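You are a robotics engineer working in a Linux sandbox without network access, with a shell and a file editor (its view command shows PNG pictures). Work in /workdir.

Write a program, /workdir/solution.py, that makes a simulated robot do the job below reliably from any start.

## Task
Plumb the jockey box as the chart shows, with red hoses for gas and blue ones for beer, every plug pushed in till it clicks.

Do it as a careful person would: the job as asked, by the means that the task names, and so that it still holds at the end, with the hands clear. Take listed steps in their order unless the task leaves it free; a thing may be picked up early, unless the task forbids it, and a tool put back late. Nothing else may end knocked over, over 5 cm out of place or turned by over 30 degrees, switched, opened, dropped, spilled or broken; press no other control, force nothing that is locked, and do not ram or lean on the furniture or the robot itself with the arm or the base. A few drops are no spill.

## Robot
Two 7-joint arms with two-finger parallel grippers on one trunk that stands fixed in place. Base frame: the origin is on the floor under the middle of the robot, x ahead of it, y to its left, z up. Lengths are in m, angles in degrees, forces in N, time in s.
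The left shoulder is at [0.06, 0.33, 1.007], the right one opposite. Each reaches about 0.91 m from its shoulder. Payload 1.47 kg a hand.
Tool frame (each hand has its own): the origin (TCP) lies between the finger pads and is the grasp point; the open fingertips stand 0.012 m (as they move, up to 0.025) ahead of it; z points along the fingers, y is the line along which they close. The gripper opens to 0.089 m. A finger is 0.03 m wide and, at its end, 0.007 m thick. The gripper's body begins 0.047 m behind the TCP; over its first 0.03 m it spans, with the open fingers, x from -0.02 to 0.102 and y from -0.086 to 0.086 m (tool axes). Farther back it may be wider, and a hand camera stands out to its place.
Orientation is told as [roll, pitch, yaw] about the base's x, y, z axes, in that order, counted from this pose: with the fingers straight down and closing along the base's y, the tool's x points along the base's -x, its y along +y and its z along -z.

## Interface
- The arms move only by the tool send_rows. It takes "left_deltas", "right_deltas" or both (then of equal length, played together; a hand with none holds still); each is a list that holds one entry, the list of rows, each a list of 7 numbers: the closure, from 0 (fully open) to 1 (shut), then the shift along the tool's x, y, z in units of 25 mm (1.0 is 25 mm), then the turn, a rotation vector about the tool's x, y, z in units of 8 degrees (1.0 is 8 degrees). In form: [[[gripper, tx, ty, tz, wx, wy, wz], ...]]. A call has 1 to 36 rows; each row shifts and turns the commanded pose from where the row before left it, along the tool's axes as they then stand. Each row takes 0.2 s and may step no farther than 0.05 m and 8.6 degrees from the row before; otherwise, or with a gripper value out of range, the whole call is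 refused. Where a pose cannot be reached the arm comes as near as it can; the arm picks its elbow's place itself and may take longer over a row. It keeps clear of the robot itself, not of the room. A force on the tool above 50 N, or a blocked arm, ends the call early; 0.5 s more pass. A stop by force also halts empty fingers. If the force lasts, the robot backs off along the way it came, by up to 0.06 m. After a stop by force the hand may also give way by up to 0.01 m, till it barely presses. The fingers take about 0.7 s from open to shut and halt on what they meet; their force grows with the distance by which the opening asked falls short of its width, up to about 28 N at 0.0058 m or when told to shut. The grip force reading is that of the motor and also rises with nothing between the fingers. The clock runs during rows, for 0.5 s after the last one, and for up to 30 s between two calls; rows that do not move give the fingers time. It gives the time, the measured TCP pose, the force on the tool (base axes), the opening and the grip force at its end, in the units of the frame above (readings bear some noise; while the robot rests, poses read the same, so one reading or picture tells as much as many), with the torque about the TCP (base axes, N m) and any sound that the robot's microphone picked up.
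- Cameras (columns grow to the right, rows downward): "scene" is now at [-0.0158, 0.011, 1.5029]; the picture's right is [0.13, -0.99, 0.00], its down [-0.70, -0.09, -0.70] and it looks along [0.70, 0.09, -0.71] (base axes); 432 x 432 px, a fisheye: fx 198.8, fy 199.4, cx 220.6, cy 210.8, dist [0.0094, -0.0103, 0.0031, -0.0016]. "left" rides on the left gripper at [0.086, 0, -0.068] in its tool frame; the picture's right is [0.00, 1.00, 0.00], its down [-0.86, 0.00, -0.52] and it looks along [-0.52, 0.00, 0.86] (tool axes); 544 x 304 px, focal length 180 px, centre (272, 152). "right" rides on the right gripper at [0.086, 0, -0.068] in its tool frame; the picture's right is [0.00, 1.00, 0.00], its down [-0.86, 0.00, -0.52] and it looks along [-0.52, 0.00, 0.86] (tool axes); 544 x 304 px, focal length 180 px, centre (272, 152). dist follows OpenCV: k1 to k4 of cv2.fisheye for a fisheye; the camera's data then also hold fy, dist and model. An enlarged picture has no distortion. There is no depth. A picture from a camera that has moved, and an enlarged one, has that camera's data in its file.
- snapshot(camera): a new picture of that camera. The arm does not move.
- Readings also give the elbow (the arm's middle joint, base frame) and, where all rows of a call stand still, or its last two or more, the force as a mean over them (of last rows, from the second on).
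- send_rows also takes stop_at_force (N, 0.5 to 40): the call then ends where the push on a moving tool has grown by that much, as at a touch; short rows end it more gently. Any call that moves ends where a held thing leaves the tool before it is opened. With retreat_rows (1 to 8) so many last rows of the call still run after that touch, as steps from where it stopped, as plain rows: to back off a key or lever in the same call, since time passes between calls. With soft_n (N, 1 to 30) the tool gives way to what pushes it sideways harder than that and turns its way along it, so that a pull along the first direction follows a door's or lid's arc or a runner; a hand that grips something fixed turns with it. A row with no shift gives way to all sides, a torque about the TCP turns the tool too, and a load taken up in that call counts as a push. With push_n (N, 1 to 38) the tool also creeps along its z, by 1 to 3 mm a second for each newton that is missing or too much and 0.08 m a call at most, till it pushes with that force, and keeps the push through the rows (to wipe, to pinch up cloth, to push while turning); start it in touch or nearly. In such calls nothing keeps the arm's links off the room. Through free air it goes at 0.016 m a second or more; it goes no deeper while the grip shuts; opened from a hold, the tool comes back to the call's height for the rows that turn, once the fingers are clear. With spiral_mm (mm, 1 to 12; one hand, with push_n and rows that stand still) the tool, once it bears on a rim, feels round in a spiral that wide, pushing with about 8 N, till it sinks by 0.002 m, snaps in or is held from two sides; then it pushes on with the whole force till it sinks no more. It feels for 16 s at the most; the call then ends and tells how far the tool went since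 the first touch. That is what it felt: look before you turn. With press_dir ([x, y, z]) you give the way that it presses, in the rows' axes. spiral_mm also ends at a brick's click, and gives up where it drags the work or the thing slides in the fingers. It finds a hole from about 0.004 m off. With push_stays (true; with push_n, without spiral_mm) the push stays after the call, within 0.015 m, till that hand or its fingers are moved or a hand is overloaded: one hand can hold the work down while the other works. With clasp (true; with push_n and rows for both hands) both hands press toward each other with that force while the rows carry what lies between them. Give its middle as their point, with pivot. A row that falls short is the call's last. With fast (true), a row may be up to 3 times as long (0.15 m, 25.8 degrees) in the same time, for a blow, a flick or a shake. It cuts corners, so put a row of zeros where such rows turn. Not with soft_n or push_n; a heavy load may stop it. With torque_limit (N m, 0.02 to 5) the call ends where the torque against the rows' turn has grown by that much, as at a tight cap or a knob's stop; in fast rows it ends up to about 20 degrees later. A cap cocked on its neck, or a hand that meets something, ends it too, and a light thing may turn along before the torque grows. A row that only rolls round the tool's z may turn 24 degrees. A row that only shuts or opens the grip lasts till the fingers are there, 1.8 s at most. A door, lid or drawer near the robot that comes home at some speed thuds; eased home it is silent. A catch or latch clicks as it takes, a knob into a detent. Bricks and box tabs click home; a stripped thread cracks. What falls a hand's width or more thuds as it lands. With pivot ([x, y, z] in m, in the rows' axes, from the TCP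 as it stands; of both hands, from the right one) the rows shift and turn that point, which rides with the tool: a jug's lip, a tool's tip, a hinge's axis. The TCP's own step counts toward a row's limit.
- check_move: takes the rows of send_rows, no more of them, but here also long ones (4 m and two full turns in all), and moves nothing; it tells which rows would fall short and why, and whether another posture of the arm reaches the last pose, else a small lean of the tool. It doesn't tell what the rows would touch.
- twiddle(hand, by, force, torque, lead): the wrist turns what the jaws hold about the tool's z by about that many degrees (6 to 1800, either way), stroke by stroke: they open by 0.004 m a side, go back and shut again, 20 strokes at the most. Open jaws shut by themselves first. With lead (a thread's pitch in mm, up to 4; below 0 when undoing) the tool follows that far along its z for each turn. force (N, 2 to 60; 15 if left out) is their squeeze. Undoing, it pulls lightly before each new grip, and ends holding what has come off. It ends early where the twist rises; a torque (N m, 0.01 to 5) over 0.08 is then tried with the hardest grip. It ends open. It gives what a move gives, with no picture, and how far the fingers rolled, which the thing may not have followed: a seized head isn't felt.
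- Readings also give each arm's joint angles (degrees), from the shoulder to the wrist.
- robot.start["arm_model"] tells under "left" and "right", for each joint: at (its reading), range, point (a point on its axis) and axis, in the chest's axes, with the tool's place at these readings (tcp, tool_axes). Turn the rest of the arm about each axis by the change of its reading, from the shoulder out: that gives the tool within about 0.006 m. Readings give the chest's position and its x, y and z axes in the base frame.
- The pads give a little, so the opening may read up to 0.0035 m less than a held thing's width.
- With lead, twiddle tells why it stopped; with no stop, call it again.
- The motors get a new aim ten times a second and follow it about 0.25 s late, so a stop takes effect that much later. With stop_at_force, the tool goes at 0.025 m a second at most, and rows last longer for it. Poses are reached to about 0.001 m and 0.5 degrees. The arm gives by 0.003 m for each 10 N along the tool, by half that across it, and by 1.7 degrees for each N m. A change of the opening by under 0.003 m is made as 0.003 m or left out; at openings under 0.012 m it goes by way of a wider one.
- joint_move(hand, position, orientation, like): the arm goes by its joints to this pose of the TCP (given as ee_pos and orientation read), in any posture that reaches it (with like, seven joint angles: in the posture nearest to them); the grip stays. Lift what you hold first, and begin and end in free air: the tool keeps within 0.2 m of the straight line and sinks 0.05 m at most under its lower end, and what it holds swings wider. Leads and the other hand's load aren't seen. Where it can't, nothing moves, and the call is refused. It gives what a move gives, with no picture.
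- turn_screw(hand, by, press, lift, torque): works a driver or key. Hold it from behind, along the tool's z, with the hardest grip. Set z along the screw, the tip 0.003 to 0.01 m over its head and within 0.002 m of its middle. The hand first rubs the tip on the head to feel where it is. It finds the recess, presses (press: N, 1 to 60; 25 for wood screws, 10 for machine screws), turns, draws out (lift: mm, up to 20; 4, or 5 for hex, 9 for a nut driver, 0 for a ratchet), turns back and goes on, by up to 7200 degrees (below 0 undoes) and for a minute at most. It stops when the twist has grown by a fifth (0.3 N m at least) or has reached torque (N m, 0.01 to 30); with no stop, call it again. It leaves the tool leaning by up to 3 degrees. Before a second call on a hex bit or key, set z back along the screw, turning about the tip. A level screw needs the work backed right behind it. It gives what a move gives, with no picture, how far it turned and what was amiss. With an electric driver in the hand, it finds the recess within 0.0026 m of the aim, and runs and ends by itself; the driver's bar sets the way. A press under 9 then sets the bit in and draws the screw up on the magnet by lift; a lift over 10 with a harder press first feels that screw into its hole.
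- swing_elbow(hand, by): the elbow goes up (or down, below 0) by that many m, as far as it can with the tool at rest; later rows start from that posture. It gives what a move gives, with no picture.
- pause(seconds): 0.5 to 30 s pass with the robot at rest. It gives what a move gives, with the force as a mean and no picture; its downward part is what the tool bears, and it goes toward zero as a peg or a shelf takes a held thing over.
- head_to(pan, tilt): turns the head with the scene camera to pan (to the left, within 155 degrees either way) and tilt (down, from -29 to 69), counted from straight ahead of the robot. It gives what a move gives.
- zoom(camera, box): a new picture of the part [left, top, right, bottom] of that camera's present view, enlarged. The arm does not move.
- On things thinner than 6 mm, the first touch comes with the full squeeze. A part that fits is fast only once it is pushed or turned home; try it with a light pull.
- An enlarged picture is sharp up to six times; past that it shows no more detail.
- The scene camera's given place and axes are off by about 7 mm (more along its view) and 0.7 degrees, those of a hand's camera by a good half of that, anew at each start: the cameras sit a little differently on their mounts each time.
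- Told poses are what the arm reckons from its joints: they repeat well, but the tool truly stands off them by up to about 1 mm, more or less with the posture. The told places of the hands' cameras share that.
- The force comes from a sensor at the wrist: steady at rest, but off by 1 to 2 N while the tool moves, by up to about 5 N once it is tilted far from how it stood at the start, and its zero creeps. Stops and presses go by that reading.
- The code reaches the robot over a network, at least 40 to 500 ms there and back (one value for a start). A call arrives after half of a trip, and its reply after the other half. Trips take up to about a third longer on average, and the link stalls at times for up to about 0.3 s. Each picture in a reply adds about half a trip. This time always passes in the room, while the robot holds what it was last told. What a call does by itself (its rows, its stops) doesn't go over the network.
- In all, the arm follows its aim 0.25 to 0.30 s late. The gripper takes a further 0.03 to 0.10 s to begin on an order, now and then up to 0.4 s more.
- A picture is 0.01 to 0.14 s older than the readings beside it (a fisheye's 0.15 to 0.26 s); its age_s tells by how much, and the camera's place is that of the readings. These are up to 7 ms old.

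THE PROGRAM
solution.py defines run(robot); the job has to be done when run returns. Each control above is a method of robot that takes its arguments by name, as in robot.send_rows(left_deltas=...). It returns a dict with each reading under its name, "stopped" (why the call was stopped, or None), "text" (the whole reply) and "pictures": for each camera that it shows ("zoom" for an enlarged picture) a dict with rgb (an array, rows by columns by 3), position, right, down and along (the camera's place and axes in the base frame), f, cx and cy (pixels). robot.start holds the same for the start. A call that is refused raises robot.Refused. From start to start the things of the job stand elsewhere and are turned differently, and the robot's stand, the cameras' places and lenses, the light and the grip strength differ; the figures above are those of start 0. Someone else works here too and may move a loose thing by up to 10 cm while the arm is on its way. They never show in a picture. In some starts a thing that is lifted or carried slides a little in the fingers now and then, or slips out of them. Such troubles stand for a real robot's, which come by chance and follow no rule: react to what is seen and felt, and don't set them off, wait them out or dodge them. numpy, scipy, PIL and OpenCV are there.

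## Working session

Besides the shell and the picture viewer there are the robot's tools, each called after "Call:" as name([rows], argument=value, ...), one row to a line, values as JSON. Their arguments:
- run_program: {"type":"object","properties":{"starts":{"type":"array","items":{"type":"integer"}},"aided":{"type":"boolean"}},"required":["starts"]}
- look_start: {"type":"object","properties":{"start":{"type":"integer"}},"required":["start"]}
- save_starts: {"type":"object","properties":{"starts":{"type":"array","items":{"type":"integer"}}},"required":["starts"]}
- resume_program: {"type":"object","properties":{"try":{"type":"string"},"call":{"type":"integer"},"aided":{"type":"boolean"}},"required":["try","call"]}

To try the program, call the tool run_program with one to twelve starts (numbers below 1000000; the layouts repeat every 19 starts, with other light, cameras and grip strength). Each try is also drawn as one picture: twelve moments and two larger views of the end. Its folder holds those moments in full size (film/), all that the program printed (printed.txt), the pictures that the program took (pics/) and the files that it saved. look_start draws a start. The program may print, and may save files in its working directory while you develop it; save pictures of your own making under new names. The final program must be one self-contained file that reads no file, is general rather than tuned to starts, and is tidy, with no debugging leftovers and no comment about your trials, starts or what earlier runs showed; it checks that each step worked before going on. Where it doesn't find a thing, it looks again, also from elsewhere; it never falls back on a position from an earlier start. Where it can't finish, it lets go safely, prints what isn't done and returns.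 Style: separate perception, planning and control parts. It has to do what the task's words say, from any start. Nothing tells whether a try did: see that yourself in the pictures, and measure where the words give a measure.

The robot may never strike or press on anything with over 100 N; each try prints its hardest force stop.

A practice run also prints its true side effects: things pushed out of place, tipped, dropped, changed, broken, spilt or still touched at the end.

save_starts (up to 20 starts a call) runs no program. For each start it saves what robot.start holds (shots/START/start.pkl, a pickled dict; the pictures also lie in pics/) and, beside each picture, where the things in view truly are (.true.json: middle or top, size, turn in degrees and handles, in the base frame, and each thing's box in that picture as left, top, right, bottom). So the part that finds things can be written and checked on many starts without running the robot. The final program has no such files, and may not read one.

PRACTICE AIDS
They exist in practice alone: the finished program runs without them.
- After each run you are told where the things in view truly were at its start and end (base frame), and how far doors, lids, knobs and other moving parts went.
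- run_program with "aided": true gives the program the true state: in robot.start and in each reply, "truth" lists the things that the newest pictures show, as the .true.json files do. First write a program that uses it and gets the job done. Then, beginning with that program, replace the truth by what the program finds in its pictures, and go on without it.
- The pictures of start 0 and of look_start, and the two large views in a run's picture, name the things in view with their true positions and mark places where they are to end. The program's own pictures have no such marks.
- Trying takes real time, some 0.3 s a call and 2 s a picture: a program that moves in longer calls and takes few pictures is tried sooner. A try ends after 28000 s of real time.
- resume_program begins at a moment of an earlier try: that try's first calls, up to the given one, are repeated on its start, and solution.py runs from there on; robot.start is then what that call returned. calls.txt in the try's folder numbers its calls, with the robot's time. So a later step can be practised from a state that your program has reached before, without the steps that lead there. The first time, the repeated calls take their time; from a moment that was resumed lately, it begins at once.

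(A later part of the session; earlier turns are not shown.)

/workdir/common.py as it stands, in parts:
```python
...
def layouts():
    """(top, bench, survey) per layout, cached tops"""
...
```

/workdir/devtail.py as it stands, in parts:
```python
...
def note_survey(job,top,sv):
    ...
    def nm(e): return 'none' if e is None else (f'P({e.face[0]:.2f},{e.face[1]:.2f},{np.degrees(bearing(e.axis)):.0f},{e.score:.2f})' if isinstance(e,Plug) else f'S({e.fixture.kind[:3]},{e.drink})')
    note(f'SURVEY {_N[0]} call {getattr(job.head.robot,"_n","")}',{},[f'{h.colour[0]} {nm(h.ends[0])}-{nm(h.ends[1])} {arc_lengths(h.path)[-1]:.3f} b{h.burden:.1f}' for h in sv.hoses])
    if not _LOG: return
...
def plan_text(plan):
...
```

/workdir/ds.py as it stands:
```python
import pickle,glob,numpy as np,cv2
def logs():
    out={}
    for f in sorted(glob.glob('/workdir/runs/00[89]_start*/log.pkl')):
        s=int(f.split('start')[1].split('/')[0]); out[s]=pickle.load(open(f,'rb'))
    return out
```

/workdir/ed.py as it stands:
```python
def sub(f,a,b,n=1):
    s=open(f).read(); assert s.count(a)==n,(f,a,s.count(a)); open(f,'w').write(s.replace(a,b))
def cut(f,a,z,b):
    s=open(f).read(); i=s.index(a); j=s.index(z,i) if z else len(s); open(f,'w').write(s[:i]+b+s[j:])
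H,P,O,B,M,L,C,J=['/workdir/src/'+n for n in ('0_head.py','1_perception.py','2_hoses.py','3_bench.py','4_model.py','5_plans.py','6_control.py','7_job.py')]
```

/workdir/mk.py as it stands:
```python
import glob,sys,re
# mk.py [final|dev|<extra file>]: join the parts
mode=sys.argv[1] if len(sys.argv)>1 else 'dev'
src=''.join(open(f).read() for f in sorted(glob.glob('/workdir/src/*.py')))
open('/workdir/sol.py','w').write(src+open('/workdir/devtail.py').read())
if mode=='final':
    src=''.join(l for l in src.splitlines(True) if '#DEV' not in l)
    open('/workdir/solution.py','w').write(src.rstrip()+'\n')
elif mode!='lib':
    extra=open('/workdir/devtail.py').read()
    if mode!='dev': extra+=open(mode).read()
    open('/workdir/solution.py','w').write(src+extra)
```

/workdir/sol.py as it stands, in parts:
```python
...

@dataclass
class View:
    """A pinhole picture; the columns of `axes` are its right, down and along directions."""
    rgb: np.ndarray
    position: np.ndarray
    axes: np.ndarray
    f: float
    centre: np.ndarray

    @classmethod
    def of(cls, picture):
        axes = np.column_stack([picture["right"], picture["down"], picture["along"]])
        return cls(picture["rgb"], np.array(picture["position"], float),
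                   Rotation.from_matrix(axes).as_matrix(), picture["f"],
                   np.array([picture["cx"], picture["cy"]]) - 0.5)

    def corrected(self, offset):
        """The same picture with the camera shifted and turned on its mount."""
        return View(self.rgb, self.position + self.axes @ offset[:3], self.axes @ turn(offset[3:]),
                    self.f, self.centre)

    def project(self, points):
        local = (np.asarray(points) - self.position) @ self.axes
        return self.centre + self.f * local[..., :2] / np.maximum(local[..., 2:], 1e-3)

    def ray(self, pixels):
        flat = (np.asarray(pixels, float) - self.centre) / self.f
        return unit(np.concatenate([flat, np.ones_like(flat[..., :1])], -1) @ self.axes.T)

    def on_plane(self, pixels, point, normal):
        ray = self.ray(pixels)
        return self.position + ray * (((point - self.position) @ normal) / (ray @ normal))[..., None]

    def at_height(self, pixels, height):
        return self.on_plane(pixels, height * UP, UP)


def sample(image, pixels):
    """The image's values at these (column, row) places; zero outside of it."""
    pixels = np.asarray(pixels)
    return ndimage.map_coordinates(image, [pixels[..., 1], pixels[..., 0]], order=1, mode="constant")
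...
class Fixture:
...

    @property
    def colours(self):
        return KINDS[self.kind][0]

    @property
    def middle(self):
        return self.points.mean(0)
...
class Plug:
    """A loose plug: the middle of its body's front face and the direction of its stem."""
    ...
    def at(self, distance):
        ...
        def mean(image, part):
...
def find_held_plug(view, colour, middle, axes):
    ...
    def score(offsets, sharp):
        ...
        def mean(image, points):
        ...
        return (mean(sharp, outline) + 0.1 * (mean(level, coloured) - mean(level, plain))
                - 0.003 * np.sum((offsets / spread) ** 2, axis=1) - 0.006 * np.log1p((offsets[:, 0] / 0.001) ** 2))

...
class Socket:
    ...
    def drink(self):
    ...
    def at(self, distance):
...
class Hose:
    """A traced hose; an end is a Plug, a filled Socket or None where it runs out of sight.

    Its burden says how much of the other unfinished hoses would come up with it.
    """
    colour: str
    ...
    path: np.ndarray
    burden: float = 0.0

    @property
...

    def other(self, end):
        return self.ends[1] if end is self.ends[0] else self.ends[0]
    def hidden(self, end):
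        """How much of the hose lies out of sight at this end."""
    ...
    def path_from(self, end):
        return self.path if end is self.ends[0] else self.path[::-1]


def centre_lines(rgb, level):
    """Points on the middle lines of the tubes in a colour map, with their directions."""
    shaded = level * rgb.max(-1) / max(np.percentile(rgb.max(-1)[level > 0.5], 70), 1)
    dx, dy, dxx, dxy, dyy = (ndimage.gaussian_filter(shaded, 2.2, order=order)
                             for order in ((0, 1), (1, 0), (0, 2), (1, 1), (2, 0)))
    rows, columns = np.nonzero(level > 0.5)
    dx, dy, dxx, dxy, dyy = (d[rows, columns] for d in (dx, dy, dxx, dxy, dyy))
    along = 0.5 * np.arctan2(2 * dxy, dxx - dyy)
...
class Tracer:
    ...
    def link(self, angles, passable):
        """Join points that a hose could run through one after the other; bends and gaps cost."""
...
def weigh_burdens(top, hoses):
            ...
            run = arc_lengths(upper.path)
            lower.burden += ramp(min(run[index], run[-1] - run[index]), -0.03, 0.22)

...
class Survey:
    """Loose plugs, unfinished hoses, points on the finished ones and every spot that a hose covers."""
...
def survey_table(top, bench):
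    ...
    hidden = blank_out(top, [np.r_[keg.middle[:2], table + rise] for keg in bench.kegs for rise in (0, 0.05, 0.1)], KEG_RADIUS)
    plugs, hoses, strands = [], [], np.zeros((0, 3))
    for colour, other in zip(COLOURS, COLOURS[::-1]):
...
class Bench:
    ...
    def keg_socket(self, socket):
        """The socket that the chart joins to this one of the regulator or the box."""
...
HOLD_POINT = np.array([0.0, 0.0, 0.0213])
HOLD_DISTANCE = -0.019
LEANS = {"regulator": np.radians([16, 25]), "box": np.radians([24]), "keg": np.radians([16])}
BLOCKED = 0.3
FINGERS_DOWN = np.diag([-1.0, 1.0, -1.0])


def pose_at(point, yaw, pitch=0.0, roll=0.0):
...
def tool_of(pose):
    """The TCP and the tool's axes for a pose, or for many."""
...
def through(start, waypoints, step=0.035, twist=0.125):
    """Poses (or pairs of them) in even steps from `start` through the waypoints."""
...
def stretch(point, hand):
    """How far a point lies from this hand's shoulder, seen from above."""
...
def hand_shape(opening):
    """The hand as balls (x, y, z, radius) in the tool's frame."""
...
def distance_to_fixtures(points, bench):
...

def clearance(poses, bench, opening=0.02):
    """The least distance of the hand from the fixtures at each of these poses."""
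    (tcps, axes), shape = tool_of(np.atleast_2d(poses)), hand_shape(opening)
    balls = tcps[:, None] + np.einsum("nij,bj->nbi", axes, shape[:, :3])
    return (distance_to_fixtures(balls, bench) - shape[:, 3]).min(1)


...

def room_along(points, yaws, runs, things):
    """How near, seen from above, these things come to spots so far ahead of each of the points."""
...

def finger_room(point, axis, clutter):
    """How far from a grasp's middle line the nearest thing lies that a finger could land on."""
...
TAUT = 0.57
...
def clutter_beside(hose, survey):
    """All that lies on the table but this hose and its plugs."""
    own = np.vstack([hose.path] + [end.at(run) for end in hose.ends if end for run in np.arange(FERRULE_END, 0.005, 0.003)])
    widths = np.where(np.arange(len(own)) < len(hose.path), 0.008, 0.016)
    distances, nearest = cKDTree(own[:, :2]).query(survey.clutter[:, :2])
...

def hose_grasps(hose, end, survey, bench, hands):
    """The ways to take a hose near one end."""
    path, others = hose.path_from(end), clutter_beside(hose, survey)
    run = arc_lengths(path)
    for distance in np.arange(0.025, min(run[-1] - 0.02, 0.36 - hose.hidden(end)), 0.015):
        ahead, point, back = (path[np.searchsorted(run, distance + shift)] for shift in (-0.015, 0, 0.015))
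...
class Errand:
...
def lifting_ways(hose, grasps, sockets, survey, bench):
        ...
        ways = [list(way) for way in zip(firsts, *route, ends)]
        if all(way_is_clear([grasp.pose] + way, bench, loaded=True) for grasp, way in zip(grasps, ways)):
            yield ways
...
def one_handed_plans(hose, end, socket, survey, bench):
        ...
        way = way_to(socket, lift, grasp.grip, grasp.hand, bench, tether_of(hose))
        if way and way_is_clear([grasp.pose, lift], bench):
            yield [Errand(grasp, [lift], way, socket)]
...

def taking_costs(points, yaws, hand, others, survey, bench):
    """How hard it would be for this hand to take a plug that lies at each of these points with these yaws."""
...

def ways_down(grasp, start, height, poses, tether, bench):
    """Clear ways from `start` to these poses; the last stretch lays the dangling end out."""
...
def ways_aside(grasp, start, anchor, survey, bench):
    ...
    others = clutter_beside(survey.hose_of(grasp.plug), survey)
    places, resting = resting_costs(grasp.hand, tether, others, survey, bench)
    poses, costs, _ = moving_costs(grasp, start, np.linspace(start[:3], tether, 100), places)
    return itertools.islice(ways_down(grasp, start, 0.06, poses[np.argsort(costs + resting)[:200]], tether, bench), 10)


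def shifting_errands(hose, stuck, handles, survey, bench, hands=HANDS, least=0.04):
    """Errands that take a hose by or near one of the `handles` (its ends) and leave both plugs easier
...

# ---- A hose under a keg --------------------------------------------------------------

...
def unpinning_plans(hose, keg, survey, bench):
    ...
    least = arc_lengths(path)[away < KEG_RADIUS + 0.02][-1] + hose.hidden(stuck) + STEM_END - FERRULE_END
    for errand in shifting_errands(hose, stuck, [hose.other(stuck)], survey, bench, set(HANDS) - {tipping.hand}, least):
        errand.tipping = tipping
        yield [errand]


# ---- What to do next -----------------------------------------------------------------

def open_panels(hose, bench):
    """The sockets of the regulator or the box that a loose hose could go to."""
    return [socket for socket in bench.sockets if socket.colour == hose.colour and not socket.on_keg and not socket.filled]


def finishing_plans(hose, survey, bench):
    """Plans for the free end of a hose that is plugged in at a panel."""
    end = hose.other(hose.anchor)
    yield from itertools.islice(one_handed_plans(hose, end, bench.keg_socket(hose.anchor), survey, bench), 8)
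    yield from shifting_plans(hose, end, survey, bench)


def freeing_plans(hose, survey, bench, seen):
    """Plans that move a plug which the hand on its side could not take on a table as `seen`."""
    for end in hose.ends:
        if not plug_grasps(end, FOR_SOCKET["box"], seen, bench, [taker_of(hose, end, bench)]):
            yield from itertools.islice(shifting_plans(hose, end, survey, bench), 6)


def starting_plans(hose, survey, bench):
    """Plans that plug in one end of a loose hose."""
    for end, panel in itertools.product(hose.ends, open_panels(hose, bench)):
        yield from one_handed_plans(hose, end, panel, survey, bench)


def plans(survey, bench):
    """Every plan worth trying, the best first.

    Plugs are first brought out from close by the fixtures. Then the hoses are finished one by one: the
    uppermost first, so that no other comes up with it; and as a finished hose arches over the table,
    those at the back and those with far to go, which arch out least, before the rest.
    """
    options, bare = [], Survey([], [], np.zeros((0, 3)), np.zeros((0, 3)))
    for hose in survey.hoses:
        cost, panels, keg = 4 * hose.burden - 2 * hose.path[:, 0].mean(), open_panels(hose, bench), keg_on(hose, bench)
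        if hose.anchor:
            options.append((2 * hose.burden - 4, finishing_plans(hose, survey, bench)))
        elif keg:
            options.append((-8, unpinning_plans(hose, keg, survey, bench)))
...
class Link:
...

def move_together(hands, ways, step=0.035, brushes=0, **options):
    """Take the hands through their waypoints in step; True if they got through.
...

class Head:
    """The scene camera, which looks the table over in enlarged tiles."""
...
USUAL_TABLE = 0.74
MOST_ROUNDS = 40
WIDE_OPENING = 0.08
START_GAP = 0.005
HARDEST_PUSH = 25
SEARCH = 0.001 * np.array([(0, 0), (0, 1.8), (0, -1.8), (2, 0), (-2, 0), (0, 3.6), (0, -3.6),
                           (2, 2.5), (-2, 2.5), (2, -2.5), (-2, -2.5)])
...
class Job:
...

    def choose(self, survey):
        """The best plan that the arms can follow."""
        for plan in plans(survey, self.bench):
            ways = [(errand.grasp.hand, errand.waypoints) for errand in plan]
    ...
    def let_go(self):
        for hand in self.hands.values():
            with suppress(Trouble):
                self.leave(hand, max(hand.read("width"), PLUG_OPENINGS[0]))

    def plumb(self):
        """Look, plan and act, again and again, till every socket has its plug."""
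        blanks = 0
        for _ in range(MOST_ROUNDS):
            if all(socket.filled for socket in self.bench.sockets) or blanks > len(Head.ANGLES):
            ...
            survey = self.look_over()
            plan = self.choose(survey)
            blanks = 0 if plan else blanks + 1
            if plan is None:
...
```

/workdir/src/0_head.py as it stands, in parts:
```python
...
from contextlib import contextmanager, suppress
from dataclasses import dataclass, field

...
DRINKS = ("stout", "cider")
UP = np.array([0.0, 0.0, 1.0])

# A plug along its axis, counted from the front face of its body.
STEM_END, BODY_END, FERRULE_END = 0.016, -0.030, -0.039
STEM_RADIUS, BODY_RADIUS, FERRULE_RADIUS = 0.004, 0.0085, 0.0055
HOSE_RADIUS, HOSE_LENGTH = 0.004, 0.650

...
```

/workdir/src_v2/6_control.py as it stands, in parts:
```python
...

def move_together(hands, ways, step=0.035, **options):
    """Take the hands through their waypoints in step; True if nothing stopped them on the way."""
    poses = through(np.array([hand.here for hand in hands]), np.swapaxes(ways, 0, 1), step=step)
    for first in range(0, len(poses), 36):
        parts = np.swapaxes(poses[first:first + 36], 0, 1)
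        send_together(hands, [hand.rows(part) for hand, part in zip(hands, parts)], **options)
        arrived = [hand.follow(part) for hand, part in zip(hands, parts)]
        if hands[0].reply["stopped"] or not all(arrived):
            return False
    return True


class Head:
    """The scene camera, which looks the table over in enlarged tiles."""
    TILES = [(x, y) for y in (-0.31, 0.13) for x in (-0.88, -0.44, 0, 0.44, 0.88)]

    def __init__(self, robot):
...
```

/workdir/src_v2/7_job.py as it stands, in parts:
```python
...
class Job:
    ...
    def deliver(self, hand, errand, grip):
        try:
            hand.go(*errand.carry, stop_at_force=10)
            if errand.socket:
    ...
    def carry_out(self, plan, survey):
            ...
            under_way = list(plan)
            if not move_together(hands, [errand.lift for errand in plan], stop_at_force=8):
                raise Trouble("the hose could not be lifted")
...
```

```bash
cd /workdir && rm -rf src_v3 && cp -r src src_v3 && cat > e2.py <<'EOF'
from ed import *
import re
# --- control: no going on after a stop
cut(C,'def move_together(','class Head:','''def move_together(hands, ways, step=0.035, **options):
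    """Take the hands through their waypoints in step; True if nothing stopped them on the way."""
    poses = through(np.array([hand.here for hand in hands]), np.swapaxes(ways, 0, 1), step=step)
    for first in range(0, len(poses), 36):
        parts = np.swapaxes(poses[first:first + 36], 0, 1)
        send_together(hands, [hand.rows(part) for hand, part in zip(hands, parts)], **options)
        away = np.max([hand.distances(part) for hand, part in zip(hands, parts)], axis=0)
        arrived = away[-1] < 0.02 and not hands[0].link.stopped
        for hand, part in zip(hands, parts):
            hand.pose = part[-1 if arrived else away.argmin()]
        if not arrived:
            return False
    return True


''')
s=open(J).read(); s=re.sub(r', brushes=\d','',s); open(J,'w').write(s)
sub(J,'hand.go(*errand.carry, stop_at_force=10)','hand.go(*errand.carry, stop_at_force=10 if errand.socket or errand.tipping else GENTLE)')
sub(J,'[errand.lift for errand in plan], stop_at_force=8)','[errand.lift for errand in plan], stop_at_force=GENTLE)')
sub(J,'WIDE_OPENING = 0.08\n','WIDE_OPENING = 0.08\n# A pull on a finished hose with more than this many newtons could rock its keg.\nGENTLE = 6\n')
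sub(P,'''                - 0.003 * np.sum((offsets / spread) ** 2, axis=1) - 0.006''','''                - 0.003 * np.sum((offsets / spread) ** 2, axis=1) - 0.01 * (offsets[:, 2] / 0.005) ** 4
                - 0.006''')

# --- hoses
sub(O,'''    Its burden says how much of the other unfinished hoses would come up with it.
''','''    Its burdens say how much of each other unfinished hose would come up with it.
''')
sub(O,'    burden: float = 0.0\n','    burdens: dict = field(default_factory=dict)\n')
sub(O,'''    def other(self, end):''','''    @property
    def spots(self):
        """Points all along the hose and its plugs."""
        return np.vstack([self.path] + [end.at(run) for end in self.ends if end for run in np.arange(FERRULE_END, 0.005, 0.003)])

    def other(self, end):''')
sub(O,'''        return self.path if end is self.ends[0] else self.path[::-1]
''','''        return self.path if end is self.ends[0] else self.path[::-1]

    def track(self, end):
        """Places (x, y, z, yaw) that the plug at this end passes if the hose is drawn away along its own course."""
        path = self.path_from(end)[::10]
        first = end.at(HOLD_DISTANCE) if end else path[0] + (min(self.hidden(end), 0.06) + 0.02) * unit(path[0] - path[1])
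        points = resampled(np.vstack([first, path]), 0.01)
        outward = -np.gradient(points, axis=0)
        return np.column_stack([points, np.arctan2(outward[:, 1], outward[:, 0])])
''')
sub(O,'''            lower.burden += ramp(min(run[index], run[-1] - run[index]), -0.03, 0.22)''',
'''            lower.burdens[upper] = lower.burdens.get(upper, 0) + ramp(min(run[index], run[-1] - run[index]), -0.03, 0.22)''')
sub(M,'HOLD_DISTANCE = -0.019\n','')
sub(H,'STEM_RADIUS, BODY_RADIUS, FERRULE_RADIUS = 0.004, 0.0085, 0.0055\n','BODY_RADIUS, FERRULE_RADIUS = 0.0085, 0.0055\nHOLD_DISTANCE = -0.019\n')
sub(H,'UP = np.array([0.0, 0.0, 1.0])\n','UP = np.array([0.0, 0.0, 1.0])\nNOTHING = np.zeros((0, 3))\n')
sub(H,'dataclass, field','dataclass, field, replace')
sub(O,'[], [], np.zeros((0, 3))','[], [], NOTHING')

# --- model
sub(M,'''def clearance(poses, bench, opening=0.02):
    """The least distance of the hand from the fixtures at each of these poses."""
    (tcps, axes), shape = tool_of(np.atleast_2d(poses)), hand_shape(opening)
    balls = tcps[:, None] + np.einsum("nij,bj->nbi", axes, shape[:, :3])
    return (distance_to_fixtures(balls, bench) - shape[:, 3]).min(1)
''','''def hand_balls(poses, opening):
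    """The middles of the hand's balls at each of these poses, and their radii."""
    (tcps, axes), shape = tool_of(np.atleast_2d(poses)), hand_shape(opening)
    return tcps[:, None] + np.einsum("nij,bj->nbi", axes, shape[:, :3]), shape[:, 3]


def clearance(poses, bench, opening=0.02):
    """The least distance of the hand from the fixtures at each of these poses."""
    middles, radii = hand_balls(poses, opening)
    return (distance_to_fixtures(middles, bench) - radii).min(1)
''')
sub(M,'''def room_along(points''','''def keeps_off(waypoints, strands):
    """Whether the hand goes this way with no more than a brush against the finished hoses."""
    middles, radii = hand_balls(through(waypoints[0], waypoints[1:], step=0.008), 0.02)
    return np.all(cKDTree(strands).query(middles)[0] > 0.6 * radii + 0.002)


def room_along(points''')
sub(M,'''def finger_room(point''','''def hindrance(points, yaws, strands, bench):
    """How much the finished hoses hang over plugs at these points or cut them off from the robot."""
    way_out = room_along(points, np.full(np.shape(yaws), np.pi), np.arange(0.03, 0.25, 0.04), strands)
    return np.minimum(overhang(points, yaws, strands, bench) + BLOCKED * ramp(way_out, 0.065, 0.035), 0.6)


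def expected_course(panel, bench):
    """About how the hose from this socket to its keg will arch; the nearer the keg, the further it bows out."""
    keg, back = bench.keg_socket(panel).at(FERRULE_END), panel.fixture.back
    left = np.cross(UP, back)
    span = (keg - panel.point) @ left
    shares, bows, heights = ARCH.T[..., None]
    nodes = (panel.point + shares * span * left - bows * (0.27 - 0.25 * abs(span)) * back) * [1, 1, 0] + (bench.table + heights) * UP
    return resampled(np.vstack([nodes, keg]), 0.004)


def finger_room(point''')
sub(M,'BLOCKED = 0.3\n','''BLOCKED = 0.3
# A finished hose from its panel on: (share of the way across to the keg, share of its bow, height).
ARCH = np.array([(0, 0.2, 0.055), (0.05, 0.6, 0.04), (0.25, 0.9, 0.04), (0.55, 1, 0.07), (0.8, 0.82, 0.15), (0.93, 0.4, 0.24)])
''')

# --- planner
sub(L,'''    own = np.vstack([hose.path] + [end.at(run) for end in hose.ends if end for run in np.arange(FERRULE_END, 0.005, 0.003)])
''','''    own = hose.spots
''')
sub(L,'''def hose_grasps(hose, end, survey, bench, hands):
    """The ways to take a hose near one end."""''','''def hose_grasps(hose, end, farthest, survey, bench, hands):
    """The ways to take a hose near one end."""''')
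sub(L,'0.36 - hose.hidden(end))','farthest - hose.hidden(end))')
sub(L,'''        if all(way_is_clear([grasp.pose] + way, bench, loaded=True) for grasp, way in zip(grasps, ways)):''',
'''        if all(way_is_clear([grasp.pose] + way, bench, loaded=True) and keeps_off([grasp.pose] + way, survey.strands)
               for grasp, way in zip(grasps, ways)):''')
sub(L,'''        if way and way_is_clear([grasp.pose, lift], bench):''','''        if way and way_is_clear([grasp.pose, lift], bench) and keeps_off([grasp.pose, lift, way[0]], survey.strands):''')
cut(L,'def taking_costs(','def ways_down(','''def taking_costs(places, hand, others, strands, bench):
    """How hard it would be for this hand to take a plug in each of these places (x, y, z, yaw)."""
    points, yaws = np.column_stack([places[:, :2], np.full(len(places), bench.table + BODY_RADIUS)]), places[:, 3]
    reach, inside = stretch(points, hand), bench.inside(points)
    poses = np.column_stack([points, yaws, np.full(len(yaws), -LEANS["box"][0]), np.zeros(len(yaws))])
    free, room = clearance(poses, bench, PLUG_OPENINGS[0]), room_along(points, yaws, (-0.02, 0, 0.02), others)
    return (3 * np.maximum(reach - 0.55, 0) + 3 * np.maximum(0.24 - reach, 0) + BLOCKED * ramp(free, 0.025, -0.005)
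            + BLOCKED * ramp(room, 0.038, 0.015) + 2 * np.maximum(0.07 - inside, 0) + BLOCKED * ramp(inside, 0.03, 0.0)
            + hindrance(points, yaws, strands, bench)
            + np.maximum(np.abs(wrap(SIDE[hand] * yaws - np.radians(100))) - np.radians(90), 0))


def resting_costs(hand, tether, others, strands, bench):
    """Places (x, y, z, yaw) in which a plug could be left for this hand, and how hard it would be to take there."""
    grid = np.array(list(itertools.product(np.arange(0.22, 0.72, 0.015), np.arange(-0.66, 0.67, 0.02), [bench.table + BODY_RADIUS])))
    grid = grid[(distance_to_fixtures(grid, bench) > 0.05) & (bench.inside(grid) > 0.035) & (stretch(grid, hand) < 0.62)]
    if tether is not None:
        grid = grid[np.linalg.norm(grid - tether, axis=1) < TAUT - 0.02]
    yaws = SIDE[hand] * np.radians(np.arange(10, 195, 20))
    places = np.column_stack([np.repeat(grid, len(yaws), 0), np.tile(yaws, len(grid))])
    places = places[bench.inside(places[:, :3] - 0.16 * heading(places[:, 3])) > 0.025]
    return places, taking_costs(places, hand, others, strands, bench)


def trailing_costs(hose, end, others, strands, bench):
    """How far the hose may be drawn along its own course, and how hard the plug at this end is to take then."""
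    track = hose.track(end)
    return arc_lengths(track[:, :2]), taking_costs(track, taker_of(hose, end, bench), others, strands, bench)


def moving_costs(grasp, start, path, places):
    """For laying the plug of a hose that runs along `path` in each of these places: the hand's poses,
    their costs, and by how much the rest of the hose is drawn along.

    A hose stays as it was laid if it was pulled there; pushed back along itself, it bulges and springs.
    """
    run, axes = arc_lengths(path), heading(places[:, 3])
    holds, turns = places[:, :3] - grasp.lead * axes, wrap(places[:, 3] + grasp.flip - start[3])
    travel = np.linalg.norm((holds - start[:3])[:, :2], axis=1)
    roots = path[np.minimum(np.searchsorted(run, grasp.behind + 0.3 + travel), len(path) - 1)]
    drawn = np.linalg.norm(holds - roots, axis=1) - np.linalg.norm(start[:3] - roots, axis=1)
    poses = np.column_stack([holds, start[3] + turns, np.full(len(holds), grasp.pose[4]), np.zeros(len(holds))])
    costs = (0.6 * travel + 0.05 * np.abs(turns) + 0.8 * (1 - np.sum(unit(holds - roots) * axes, 1))
             + 3 * np.maximum(-drawn - 0.01, 0) + 2 * np.maximum(stretch(holds, grasp.hand) - 0.6, 0))
    return poses, costs, drawn


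''')
sub(L,'resting_costs(grasp.hand, tether, others, survey, bench)','resting_costs(grasp.hand, tether, others, survey.strands, bench)')
sub(L,'np.argsort(costs + resting)[:200]','np.argsort(costs + 3 * resting)[:200]')
cut(L,'def shifting_errands(','# ---- A hose under a keg','''@dataclass
class Wish:
    """What a shift is to do: move the `stuck` end of a hose by `least` or more, and make its plugs easier to take
    by `gain` once the `strands` are there. The hose is taken within `farthest` of one of the `handles` (its ends)."""
    hose: Hose
    stuck: Plug
    strands: np.ndarray
    handles: list = None
    hands: tuple = HANDS
    least: float = 0.04
    gain: float = 0.1
    farthest: float = 0.14


def shifts_by(end, wish, survey, bench):
    """Costs, grasps near this end and poses to lay them down at that fulfil a wish."""
    hose, others = wish.hose, clutter_beside(wish.hose, survey)
    grasps = (plug_grasps(end, FOR_PLUG_SHIFT, survey, bench, wish.hands)
              + list(hose_grasps(hose, end, wish.farthest, survey, bench, wish.hands)))
    trails = {some: trailing_costs(hose, some, others, wish.strands, bench) for some in hose.ends if not isinstance(some, Socket)}
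    before = sum(max(costs[0], BLOCKED * (some is wish.stuck)) for some, (_, costs) in trails.items())
    places, resting = resting_costs(taker_of(hose, end, bench), tether_of(hose), others, wish.strands, bench)
    for grasp in sorted(grasps, key=lambda grasp: grasp.cost)[:30]:
        poses, effort, drawn = moving_costs(grasp, grasp.pose, hose.path_from(end), places)
        after = resting + (0 if hose.anchor else np.interp(drawn, *trails[hose.other(end)]))
        moved_by = np.linalg.norm(poses[:, :2] - grasp.pose[:2], axis=1) - 0.2 * grasp.behind if end is wish.stuck else drawn
        good = (moved_by > wish.least) & (after < before - wish.gain) & ((drawn > -0.04) | bool(hose.anchor))
        costs = np.where(good, 3 * after + effort + grasp.cost, np.inf)
        yield from ((costs[i], grasp, poses[i]) for i in np.argsort(costs)[:4] if good[i])


def shifting_plans(wish, survey, bench):
    """Plans that fulfil a wish, the best first."""
    handles = wish.handles or [end for end in wish.hose.ends if not isinstance(end, Socket)]
    for _, grasp, pose in sorted((shift for end in handles for shift in shifts_by(end, wish, survey, bench)), key=lambda shift: shift[0]):
        rise = 0.04 + 0.5 * grasp.lead
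        lift = lifted(grasp, rise, 0.005 + 0.1 * grasp.lead)
        if has_approach(grasp, bench) and way_is_clear([grasp.pose, lift], bench):
            for way in ways_down(grasp, lift, rise, [pose], tether_of(wish.hose), bench):
                if keeps_off([grasp.pose, lift] + way, survey.strands):
                    yield [Errand(grasp, [lift], way)]


''')
sub(L,'''    for errand in shifting_errands(hose, stuck, [hose.other(stuck)], survey, bench, set(HANDS) - {tipping.hand}, least):
        errand.tipping = tipping
        yield [errand]
''','''    wish = Wish(hose, stuck, survey.strands, [hose.other(stuck)], set(HANDS) - {tipping.hand}, least, gain=-1, farthest=0.3)
    return ([replace(errand, tipping=tipping)] for errand, in shifting_plans(wish, survey, bench))
''')
cut(L,'# ---- What to do next',None,'''# ---- What to do next -----------------------------------------------------------------

@dataclass
class Turn:
    """A hose's turn to be connected: its socket on a panel, the arches that there will be, and the hoses left for later."""
    hose: Hose
    panel: Socket
    strands: np.ndarray
    later: list

    def difficulty(self, bench):
        hose, others = self.hose, np.vstack([NOTHING] + [other.spots for other in self.later])
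        return (sum(taking_costs(hose.track(end)[:1], taker_of(hose, end, bench), others, self.strands, bench)[0] + 0.15 * (not end)
                    for end in hose.ends)
                + sum(hose.burdens.get(other, 0) for other in self.later)
                + 1.5 * max(hose.path[:, 0].mean() - self.strands[:, 0].min(initial=np.inf), 0))


def orders(hoses, panels, strands, bench):
    """For each way to begin, the cost and the turns of the easiest order in which to connect these hoses; the best first."""
    found = []
    for hose, panel in itertools.product(hoses, panels):
        if hose.colour == panel.colour:
            first = Turn(hose, panel, strands, [other for other in hoses if other is not hose])
            rest = orders(first.later, [other for other in panels if other is not panel],
                          np.vstack([strands, expected_course(panel, bench)]), bench)
            cost, turns = rest[0] if rest else (0, [])
            found.append((first.difficulty(bench) + cost, [first] + turns))
    return sorted(found, key=lambda order: order[0])


def is_hindered(hose, end, strands, bench):
    place = hose.track(end)[0]
    return hindrance(place[:3], place[3], strands, bench) > 0.2


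def can_take(hose, end, kind, survey, bench):
    return bool(plug_grasps(end, FOR_SOCKET[kind], survey, bench, [taker_of(hose, end, bench)]))


def urgent_plans(hose, survey, bench):
    """Plans for a hose that hangs over the table's edge, lies under a keg or is plugged in at one end only."""
    if hose.anchor:
        end = hose.other(hose.anchor)
        yield one_handed_plans(hose, end, bench.keg_socket(hose.anchor), survey, bench)
        yield shifting_plans(Wish(hose, end, survey.strands, farthest=0.3), survey, bench)
        return
    for end in hose.ends:
        if bench.inside(hose.track(end)[:30, :2]).min() < -0.025:
            yield shifting_plans(Wish(hose, end, survey.strands, [end], farthest=0.3), survey, bench)
    keg = keg_on(hose, bench)
    if keg:
        yield unpinning_plans(hose, keg, survey, bench)


def turn_plans(turns, survey, bench, tidy):
    """Plans that connect the first hose of an order, and before them those that make ready for that."""
    hose, panel = turns[0].hose, turns[0].panel
    for end in hose.ends:
        if not can_take(hose, end, panel.fixture.kind, survey, bench) or is_hindered(hose, end, survey.strands, bench):
            if tidy:
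                yield shifting_plans(Wish(hose, end, survey.strands), survey, bench)
    if next(two_handed_plans(hose, panel, survey, bench), None):
        for later in turns[1:] * tidy:
            yield from (shifting_plans(Wish(later.hose, end, later.strands), survey, bench) for end in later.hose.ends
                        if is_hindered(later.hose, end, expected_course(panel, bench), bench))
        yield two_handed_plans(hose, panel, survey, bench)


def sorts_of_plans(survey, bench, tidy):
    """Plans by their sorts, the best first.

    A finished hose arches over the table, so the plugs of the others are brought out from close by the
    fixtures first, and each time from where the next arch is going to be. Without `tidy` that is left out.
    """
    for hose in survey.hoses:
        yield from urgent_plans(hose, survey, bench)
    loose = [hose for hose in survey.hoses if not hose.anchor and not keg_on(hose, bench)]
    panels = [socket for socket in bench.sockets if not socket.on_keg and not socket.filled]
    ranked = [turns for _, turns in orders(loose, panels, survey.strands, bench)]
    best, bare = ranked[0] if ranked else [], Survey([], [], NOTHING, NOTHING)
    for some in best * tidy:
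        yield from (shifting_plans(Wish(some.hose, end, some.strands), survey, bench) for end in some.hose.ends
                    if end and not can_take(some.hose, end, "box", bare, bench))
    for turns in ranked:
        yield from turn_plans(turns, survey, bench, tidy)
    for gain, some in itertools.product((0.1, -0.15), best):
        yield from (shifting_plans(Wish(some.hose, end, survey.strands, gain=gain, farthest=0.36), survey, bench)
                    for end in some.hose.ends if not can_take(some.hose, end, some.panel.fixture.kind, survey, bench)
                    or is_hindered(some.hose, end, survey.strands, bench))
    for turns in ranked:
        yield from (one_handed_plans(turns[0].hose, end, turns[0].panel, survey, bench) for end in turns[0].hose.ends)


def plans(survey, bench, tidy=True):
    """Every plan worth trying, the best first; the last ones chance pushing a finished hose aside."""
    for seen in [survey] + [replace(survey, strands=NOTHING)] * bool(len(survey.strands)):
        for sort in sorts_of_plans(seen, bench, tidy):
            yield from itertools.islice(sort, 10)
''')
sub(J,'''    def choose(self, survey):
        """The best plan that the arms can follow."""
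        for plan in plans(survey, self.bench):''','''    def choose(self, survey, tidy):
        """The best plan that the arms can follow."""
        for plan in plans(survey, self.bench, tidy):''')
sub(J,'''        blanks = 0
''','''        blanks = shifts = 0
''')
sub(J,'plan = self.choose(survey)\n','plan = self.choose(survey, tidy=shifts < MOST_TIDYING)\n')
sub(J,'''            with suppress(Trouble):
                self.carry_out''','''            shifts = 0 if plan[0].socket else shifts + 1
            with suppress(Trouble):
                self.carry_out''')
sub(J,'MOST_ROUNDS = 40\n','MOST_ROUNDS, MOST_TIDYING = 40, 7\n')
sub('/workdir/devtail.py','b{h.burden:.1f}','b{sum(h.burdens.values()):.1f}')
EOF
python e2.py && python mk.py dev && cat > t16.py <<'EOF'
from common import *
import sys
# play the planner through with a crude hose model
def follow(h,e):
    g=e.grasp; end=g.plug or min(h.ends,key=lambda x:abs(arc_lengths(h.path_from(x))[np.linalg.norm(h.path_from(x)-g.pose[:3],axis=1).argmin()]+0.02+h.hidden(x)-g.behind))
    tr=h.track(end)[:,:3]; far=h.track(h.other(end))[0,:3]; pts=resampled(np.vstack([tr,far]),0.01); i=int(round(g.behind/0.01))
    goal=e.carry[-1]; ax=heading(goal[3]+g.flip); a=pts[i].copy(); goalp=np.r_[goal[:2],a[2]]
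    for t in np.linspace(0,1,60):
        pts[i]=a+t*(goalp-a)
        for j in range(i+1,len(pts)): pts[j]=pts[j-1]+0.01*unit(pts[j]-pts[j-1])
        for j in range(i-1,-1,-1): pts[j]=pts[j+1]+0.01*unit(pts[j]-pts[j+1])
    for j in range(len(pts)):
        d=abs(j-i); w=(1 if j<i and g.behind<0.16 else max(0,1-d/12)); pts[j]=w*(pts[i]+ax*0.01*(i-j))+(1-w)*pts[j]
    def plug(p,q):
        ax=unit((p-q)*[1,1,0]); return Plug(h.colour,np.r_[p[:2],0.7485]-HOLD_DISTANCE*ax,ax,0.99)
    return Hose(h.colour,(plug(pts[0],pts[3]),plug(pts[-1],pts[-4])),resampled(pts[2:-2],0.002))
def redo(sv,hs,strands):
    return Survey([e for h in hs for e in h.ends if e],hs,strands,np.vstack([strands]+[h.spots+[dx,0,0] for h in hs for dx in (-0.004,0,0.004)]))
def play(k,top,b,sv):
    out=[]; n=0; T=0; ims=[]
    for it in range(16):
        if not sv.hoses: break
        t0=time.time(); P=next(plans(sv,b,n<7),None); T=max(T,time.time()-t0)
        im=top.rgb[:,:,::-1]//3+150
        for h in sv.hoses: cv2.polylines(im,[np.round(top.project(h.path)).astype(np.int32)],False,(0,0,255) if h.colour=='red' else (255,0,0),5); [cv2.circle(im,tuple(np.round(top.project(e.at(-0.015))).astype(int)),12,(0,0,0),-1) for e in h.ends if e]
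        for p in sv.strands: cv2.circle(im,tuple(np.round(top.project([p[0],p[1],b.table])).astype(int)),3,(0,120,0),-1)
        ims.append(cv2.resize(im[150:900,150:1550],(336,180),interpolation=cv2.INTER_AREA))
        if P is None: out.append('NONE'); break
        g=P[0].grasp; h=min((x for x in sv.hoses if x.colour==g.colour),key=lambda x:np.linalg.norm((x.spots-g.pose[:3])[:,:2],axis=1).min())
        rest=[x for x in sv.hoses if x is not h]
        for x in rest: x.burdens.pop(h,None)
        if len(P)==2:
            for e in P: e.socket.filled=True
            out.append(f"[{P[0].socket.fixture.kind[:3]}-{P[0].socket.drink[0]} x{h.path[:,0].mean():.2f}"+(f" b{sum(h.burdens.values()):.1f}" if h.burdens else '')+"]"); n=0
            sv=redo(sv,rest,np.vstack([sv.strands,expected_course(P[0].socket,b)]))
        elif P[0].socket: out.append('ONE '+plan_text(P)); break
        else:
            out.append(re.sub(r' o\d\d','',plan_text(P)).replace('0.','.').replace(' -> ','>')); n+=1
            new=follow(h,P[0]); new.burdens={}; sv=redo(sv,rest+[new],sv.strands)
    print(k,f'{T:.0f}s',' '.join(out),flush=True); pickle.dump(ims,open(f'/tmp/play{k}.pkl','wb'))
import re
if not os.path.exists('/tmp/lay.pkl') or 'new' in sys.argv: pickle.dump(list(layouts()),open('/tmp/lay.pkl','wb'))
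LAY=[l for l in pickle.load(open('/tmp/lay.pkl','rb')) if len([a for a in sys.argv[1:] if a!='new'])==0 or str(l[0]) in sys.argv[1:]]
import multiprocessing as mp
with mp.Pool(2) as p: p.starmap(play,LAY,1)
EOF
time OMP_NUM_THREADS=1 timeout 570 python t16.py new
```

```text
0 1s R r hose.10(.65,-.11,-100,r11)>(.58,-.07,-90) [reg-c x0.61] [box-s x0.60] R r(.52,-.25,-92)>(.53,-.32,-50) [box-c x0.49] ONE L r(0.53,-0.32,-57) o32 -> reg-stout@-0
2 1s [box-s x0.51 b0.5] [reg-c x0.49] L b(.36,.25,91)>(.38,.48,90) L r hose.13(.39,.23,270 flip)>(.44,.27,270) [reg-s x0.42] [box-c x0.36]
1 1s R r(.46,-.18,-98,r17)>(.34,-.34,-110) L r(.52,.56,260 flip)>(.49,.64,270) L b(.49,.28,87,r-17)>(.34,.30,90) [reg-c x0.46] L b(.34,.30,108)>(.32,.50,110) R b hose.12(.43,-.01,-92)>(.28,-.04,-90) [box-c x0.36] L r(.44,.29,98)>(.31,.30,90) [box-s x0.38] L r(.31,.30,108)>(.31,.48,110) L r(.31,.48,105)>(.32,.54,110) [reg-s x0.41]
4 1s R b(.43,-.55,-101)>(.31,-.60,-110) L r(.40,.28,93,r-9)>(.35,.30,70) R r hose.04(.25,-.33,-132)>(.34,-.39,-90) R b(.43,.01,-97 flip)>(.28,-.02,-70) [reg-c x0.40] [box-s x0.25] [reg-s x0.34] [box-c x0.42]
3 1s L r(.52,.28,70)>(.47,.44,90) [box-s x0.45] R r(.51,-.31,-86,r24)>(.41,-.36,-90) R r(.41,-.36,-104)>(.41,-.56,-90) L r hose.04(.50,.07,106)>(.40,.08,90) L b(.46,.35,271 flip)>(.34,.36,270) [reg-s x0.47] R r(.52,-.23,-74)>(.35,-.20,-110) [box-c x0.45] R r(.35,-.20,-127,r9)>(.35,-.60,-110) L r hose.12(.45,-.03,98)>(.38,-.02,90) [reg-c x0.39]
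5 1s R r hose.06(.31,-.23,-168)>(.43,-.42,-90) L r(.49,.13,92)>(.40,.14,90) [reg-c x0.44] [box-c x0.50] [reg-s x0.44] [box-s x0.42]
7 1s [box-s x0.52] R r hose.10(.50,-.08,-99)>(.38,-.05,-90) [reg-c x0.55] [box-c x0.44] [reg-s x0.46]
6 1s R b(.55,-.49,-89)>(.55,-.54,-90) L b(.55,.15,85,r-24)>(.44,.12,110) L b(.44,.12,128)>(.37,.14,90) R b(.55,-.43,-274 flip)>(.49,-.44,-270) R r hose.04(.53,-.25,-84)>(.35,-.27,-90) [reg-c x0.42] [box-c x0.47] [reg-s x0.48] ONE L b(0.39,0.11,153) o32 -> box-stout@-0
8 1s R b hose.12(.38,-.32,-104)>(.55,-.64,-190) L r hose.15(.32,.31,67)>(.62,.60,190) L r(.39,.31,91,r-9)>(.29,.46,90) R r(.41,-.21,-92)>(.25,-.20,-90) [box-c x0.45] [reg-c x0.47] [box-s x0.27] [reg-s x0.38]
9 1s L r(.39,.35,91)>(.38,.40,90) L r hose.15(.38,.25,86)>(.35,.52,170) [reg-c x0.36] [box-s x0.36] R b(.23,-.47,-93)>(.26,-.62,-90) [reg-s x0.31] [box-c x0.25]
11 1s L r(.42,.38,87,r-17)>(.41,.48,90) [reg-c x0.40] [box-s x0.33 b1.0] L r(.34,.37,85)>(.35,.56,90) R r(.37,-.12,-103)>(.25,-.10,-90) [box-c x0.29] [reg-s x0.34]
10 1s R r hose.12(.35,-.23,-113)>(.34,-.42,-90) R r(.31,-.30,-95)>(.25,-.26,-90) [reg-c x0.37] R b(.39,-.58,-89)>(.44,-.66,-70) [box-c x0.27] [reg-s x0.34] [box-s x0.36]
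13 1s L r(.40,.19,114,r-24)>(.26,.22,110) [reg-c x0.40] [box-s x0.38] [box-c x0.29] [reg-s x0.33]
12 1s R r hose.08(.58,-.06,-106,r11 TIP)>(.49,-.30,-90) L r(.59,.27,98,r-24)>(.52,.26,90) [box-c x0.48] L r(.52,.26,109)>(.38,.22,110) R r hose.12(.55,-.13,-110)>(.40,-.14,-90) L r(.48,.22,185)>(.52,.20,110) [reg-c x0.52] [box-s x0.40] ONE L r(0.36,0.35,97) o32 -> reg-stout@-0
15 1s L r(.36,.30,94)>(.32,.46,90) R r(.41,-.21,-89)>(.29,-.20,-90) [reg-c x0.47] [box-s x0.38 b0.2] [box-c x0.33] [reg-s x0.36]
16 1s R r(.52,-.29,-90,r9)>(.53,-.42,-90) [reg-c x0.53] R b(.48,-.39,-90)>(.47,-.44,-90) [box-s x0.48] R r(.38,-.24,-93)>(.38,-.30,-90) [box-c x0.40] [reg-s x0.43]
17 2s R r hose.15(.47,-.14,-91)>(.35,-.29,-90) L b(.41,.36,92)>(.31,.38,90) [reg-s x0.42] [box-s x0.37] R r(.44,-.17,-85)>(.28,-.18,-90) [box-c x0.31] R r(.28,-.18,-108)>(.29,-.30,-90) R r(.29,-.30,-88)>(.34,-.36,-70) R r(.34,-.36,-66)>(.41,-.52,-90) L r hose.13(.44,-.03,91)>(.34,-.01,90) [reg-c x0.35]
14 4s L b(.50,.23,96,r-24 TIP)>(.44,.54,90) R r(.46,-.28,-273 flip)>(.38,-.50,-270) [reg-c x0.46] [box-s x0.34] [reg-s x0.38] L b(.44,.54,273 flip)>(.44,.62,270) L b hose.12(.45,.50,278 flip)>(.34,.62,190) L b(.46,.64,10)>(.31,.64,110) L b hose.06(.36,.61,134)>(.35,.65,190) L b hose.17(.38,.56,110)>(.42,.62,170) L b(.51,.11,94,r-24 flip)>(.44,-.08,90) L b hose.15(.49,.06,75,r-11 flip)>(.35,.08,70) ONE R b(0.30,-0.06,-110) o32 -> box-cider@-0
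18 2s L r(.40,.42,89,r-17)>(.28,.56,90) [box-s x0.30] R b(.35,-.29,-91)>(.43,-.50,-90) [reg-s x0.39] R b hose.15(.38,-.36,-71)>(.47,-.43,-30) R b hose.21(.37,-.13,-93 flip)>(.35,-.04,-70) R b hose.24(.37,-.14,-97 flip)>(.35,-.04,-70) R b hose.15(.37,-.31,-74)>(.63,-.52,-190) R b(.37,-.20,-84 flip)>(.31,-.16,-50) [reg-c x0.37] [box-c x0.48]
real	1m17.196s
user	2m3.523s
sys	0m2.247s
```

```bash
cd /workdir && cat > e3.py <<'EOF'
from ed import *
sub(L,'''    costs = (0.6 * travel + 0.05 * np.abs(turns) + 0.8 * (1 - np.sum(unit(holds - roots) * axes, 1))
             + 3 * np.maximum(-drawn - 0.01, 0) + 2 * np.maximum(stretch(holds, grasp.hand) - 0.6, 0))
    return poses, costs, drawn
''','''    bend = 1 - np.sum(unit(holds - roots) * axes, 1)
    costs = (0.6 * travel + 0.05 * np.abs(turns) + 1.5 * bend + 3 * np.maximum(-drawn - 0.01, 0)
             + 2 * np.maximum(stretch(holds, grasp.hand) - 0.6, 0))
    return poses, np.where(bend < 0.3, costs, 1 + costs), drawn
''')
sub(L,"((drawn > -0.04) | bool(hose.anchor))","((drawn > -0.04) & (effort < 1) | bool(hose.anchor))")
sub(L,'''            found.append((first.difficulty(bench) + cost, [first] + turns))
''','''            cost += 0.6 * any(span_of(other, bench) > span_of(panel, bench) for other in panels if other.colour == panel.colour)
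            found.append((first.difficulty(bench) + cost, [first] + turns))
''')
sub(L,'''def orders(hoses, panels, strands, bench):
    """For each way to begin, the cost and the turns of the easiest order in which to connect these hoses; the best first."""
''','''def span_of(panel, bench):
    return np.linalg.norm(bench.keg_socket(panel).point - panel.point)


def orders(hoses, panels, strands, bench):
    """For each way to begin, the cost and the turns of the easiest order in which to connect these hoses; the best first.

    Of each colour the long connection should come first, as the short one bows out over more of the table.
    """
''')
EOF
python e3.py && python mk.py dev && time OMP_NUM_THREADS=1 timeout 570 python t16.py && cat > pv.py <<'EOF'
import pickle,sys,cv2,numpy as np
rows=[]
for k in sys.argv[1:]:
    ims=pickle.load(open(f'/tmp/play{k}.pkl','rb'))[:10]
    cv2.putText(ims[0],k,(5,25),0,0.8,(0,0,0),2)
    while len(ims)%5: ims.append(ims[0]*0)
    rows+=[np.hstack(ims[i:i+5]) for i in range(0,len(ims),5)]
cv2.imwrite('v/a.png',np.vstack(rows))
EOF
```

```text
1 1s R r hose.04(.47,-.13,-99)>(.32,-.31,-90) L r(.52,.56,260 flip)>(.49,.64,270) L b(.49,.28,87,r-17)>(.31,.30,90) [reg-c x0.46] L r hose.15(.48,.12,103,r-11)>(.28,.11,90) [box-s x0.36] ONE L b(0.31,0.30,108,r-9) o27 -> box-cider@-0
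0 1s R r hose.10(.65,-.11,-100,r11)>(.58,-.07,-90) [reg-c x0.61] [box-s x0.60] R r(.52,-.25,-92)>(.44,-.30,-90) L b(.49,.43,91)>(.49,.52,90) [box-c x0.49] ONE L r(0.44,-0.30,257,r9) o27 -> reg-stout@-0
2 1s [box-s x0.51 b0.5] [reg-c x0.49] L b(.36,.25,91)>(.38,.48,90) L r hose.13(.39,.23,270 flip)>(.44,.27,270) [reg-s x0.42] [box-c x0.36]
3 1s L r(.52,.28,70)>(.47,.44,90) [box-s x0.45] R r(.51,-.31,-86,r24)>(.41,-.36,-90) R r(.41,-.36,-104)>(.41,-.56,-90) L r hose.04(.50,.07,106)>(.40,.10,90) L r(.47,.44,94)>(.49,.48,90) [reg-c x0.48] [box-c x0.46] [reg-s x0.47]
4 1s R b(.43,-.55,-101)>(.43,-.62,-90) L r(.40,.28,93,r-9)>(.35,.30,90) R r hose.04(.25,-.33,-132)>(.34,-.39,-90) [box-s x0.44] [reg-c x0.40] R b(.28,-.51,-92)>(.26,-.62,-90) [reg-s x0.34] [box-c x0.26]
5 1s R r hose.06(.31,-.23,-168)>(.43,-.42,-90) [reg-c x0.44] R b(.57,-.44,-259 flip)>(.58,-.52,-250) [reg-s x0.44] L b(.46,.13,87)>(.34,.08,90) R b(.57,-.45,-266 flip)>(.43,-.46,-270) L b(.40,.07,180)>(.34,.04,110) [box-s x0.42] [box-c x0.49]
7 1s [box-s x0.52] R r hose.10(.50,-.08,-99)>(.38,-.05,-90) [reg-c x0.55] [box-c x0.44] [reg-s x0.46]
6 1s R b(.55,-.49,-89)>(.55,-.54,-90) L b(.55,.15,85,r-24)>(.44,.12,110) L b(.44,.12,128)>(.37,.14,90) R b(.55,-.43,-274 flip)>(.49,-.44,-270) L b hose.04(.43,.10,176)>(.39,.04,110) R b(.51,-.40,-315 flip)>(.40,-.40,-290) L b hose.04(.45,.06,214)>(.39,.02,110) [box-s x0.47] R b(.43,-.38,-176)>(.38,-.38,-110) R r hose.06(.53,-.24,-85)>(.47,-.24,-90) [reg-c x0.50] [reg-s x0.42] [box-c x0.51]
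9 2s L r(.39,.35,91)>(.38,.40,90) [box-s x0.36] L r(.38,.40,91)>(.37,.44,90) [reg-c x0.31] [box-c x0.25] L r hose.36(.38,.11,102 flip)>(.25,.11,90) L r(.38,.35,275 flip)>(.22,.54,290) R r(.43,-.03,-70,r17)>(.26,-.12,-90) [reg-s x0.35]
8 2s [box-s x0.27] L b hose.30(.35,-.06,94)>(.26,-.11,90) R b(.37,-.38,-98)>(.35,-.60,-90) R r hose.09(.38,-.12,-106)>(.32,-.15,-90) L b hose.09(.33,-.04,53)>(.28,.03,90) [reg-c x0.34] R r(.40,-.37,-270 flip)>(.31,-.36,-250) [box-c x0.34] R r(.31,-.36,-269 flip)>(.28,-.44,-270) R r hose.30(.41,-.10,-83 flip)>(.26,-.07,-90) L r hose.30(.27,-.06,60)>(.28,.37,90) L r(.28,.07,95 flip)>(.32,.30,250) L r(.32,.30,72)>(.34,.40,70) L r(.34,.40,73)>(.37,.50,70) L r(.37,.50,71)>(.49,.56,70) L r(.49,.56,60)>(.56,.58,50)
11 1s L r(.42,.38,87,r-17)>(.41,.48,90) [reg-c x0.40] [box-s x0.33 b1.0] L r(.34,.37,85)>(.35,.56,90) R r(.37,-.12,-103)>(.25,-.10,-90) [box-c x0.29] [reg-s x0.34]
10 1s R r hose.12(.35,-.23,-113)>(.34,-.42,-90) R r(.31,-.30,-95)>(.23,-.26,-110) [reg-c x0.37] R b(.39,-.58,-89)>(.44,-.66,-70) [reg-s x0.34] [box-s x0.36] [box-c x0.27]
13 1s L r(.40,.19,114,r-24)>(.26,.22,110) [reg-c x0.40] [box-s x0.38] [box-c x0.29] [reg-s x0.33]
12 2s R r hose.06(.58,-.07,-98,r11 TIP)>(.42,-.32,-110) L b(.48,.44,90)>(.49,.54,90) [box-s x0.48] [box-c x0.40] L r(.36,.35,97)>(.41,.62,90) [reg-c x0.39] R r(.40,-.38,-110)>(.40,-.52,-110) R r hose.24(.54,-.12,-298)>(.40,.01,-270) R r(.41,-.37,-285 flip)>(.41,-.44,-270) R r(.41,-.44,-90)>(.41,-.50,-90) R r(.41,-.50,-90)>(.40,-.54,-110) R r hose.13(.42,-.41,-92)>(.53,-.44,-50) ONE R r(0.61,-0.54,-50) o32 -> reg-stout@17
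14 4s L b(.50,.23,96,r-24 TIP)>(.44,.54,90) R r(.46,-.28,-273 flip)>(.38,-.50,-270) [reg-c x0.46] [box-s x0.34] [reg-s x0.38] L b(.44,.54,273 flip)>(.44,.62,270) L b hose.37(.49,.29,99,r-11 flip)>(.37,.20,70) L b(.45,.50,279 flip)>(.38,.56,270) L b(.38,.56,101)>(.40,.62,90) L b hose.09(.51,.11,93,r-11 flip)>(.32,.07,90) [box-c x0.43]
15 1s L r(.36,.30,94)>(.32,.46,90) R r(.41,-.21,-89)>(.29,-.22,-90) [reg-c x0.47] [box-s x0.38 b0.2] [box-c x0.33] [reg-s x0.36]
16 1s R r(.52,-.29,-90,r9)>(.53,-.42,-90) [reg-c x0.53] R b(.48,-.39,-90)>(.47,-.44,-90) [box-s x0.48] R r(.38,-.24,-93)>(.38,-.30,-90) [box-c x0.40] [reg-s x0.43]
17 1s R r hose.15(.47,-.14,-91)>(.35,-.29,-90) R r hose.08(.44,-.09,-91)>(.41,-.32,-90) [reg-c x0.42] L r(.36,.27,100)>(.35,.32,90) [box-s x0.38] [reg-s x0.41] [box-c x0.31]
18 2s L r(.40,.42,89,r-17)>(.28,.56,110) [box-s x0.30] [reg-c x0.39] L b hose.09(.35,.31,264,r11 flip)>(.28,.33,270) [box-c x0.34] L r(.40,.60,87)>(.38,.64,90) L r(.38,.64,94)>(.50,.66,70) L r hose.32(.37,.36,269)>(.31,.26,250) L r hose.29(.31,.26,75 flip)>(.31,.16,70) L r hose.32(.31,.16,70 flip)>(.31,.02,70) L r hose.13(.31,.20,247 flip)>(.31,.13,90) [reg-s x0.31]
real	1m3.207s
user	1m53.160s
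sys	0m1.645s
```

```bash
cd /workdir && python pv.py 8 12 9 6
```

```text
(no output)
```

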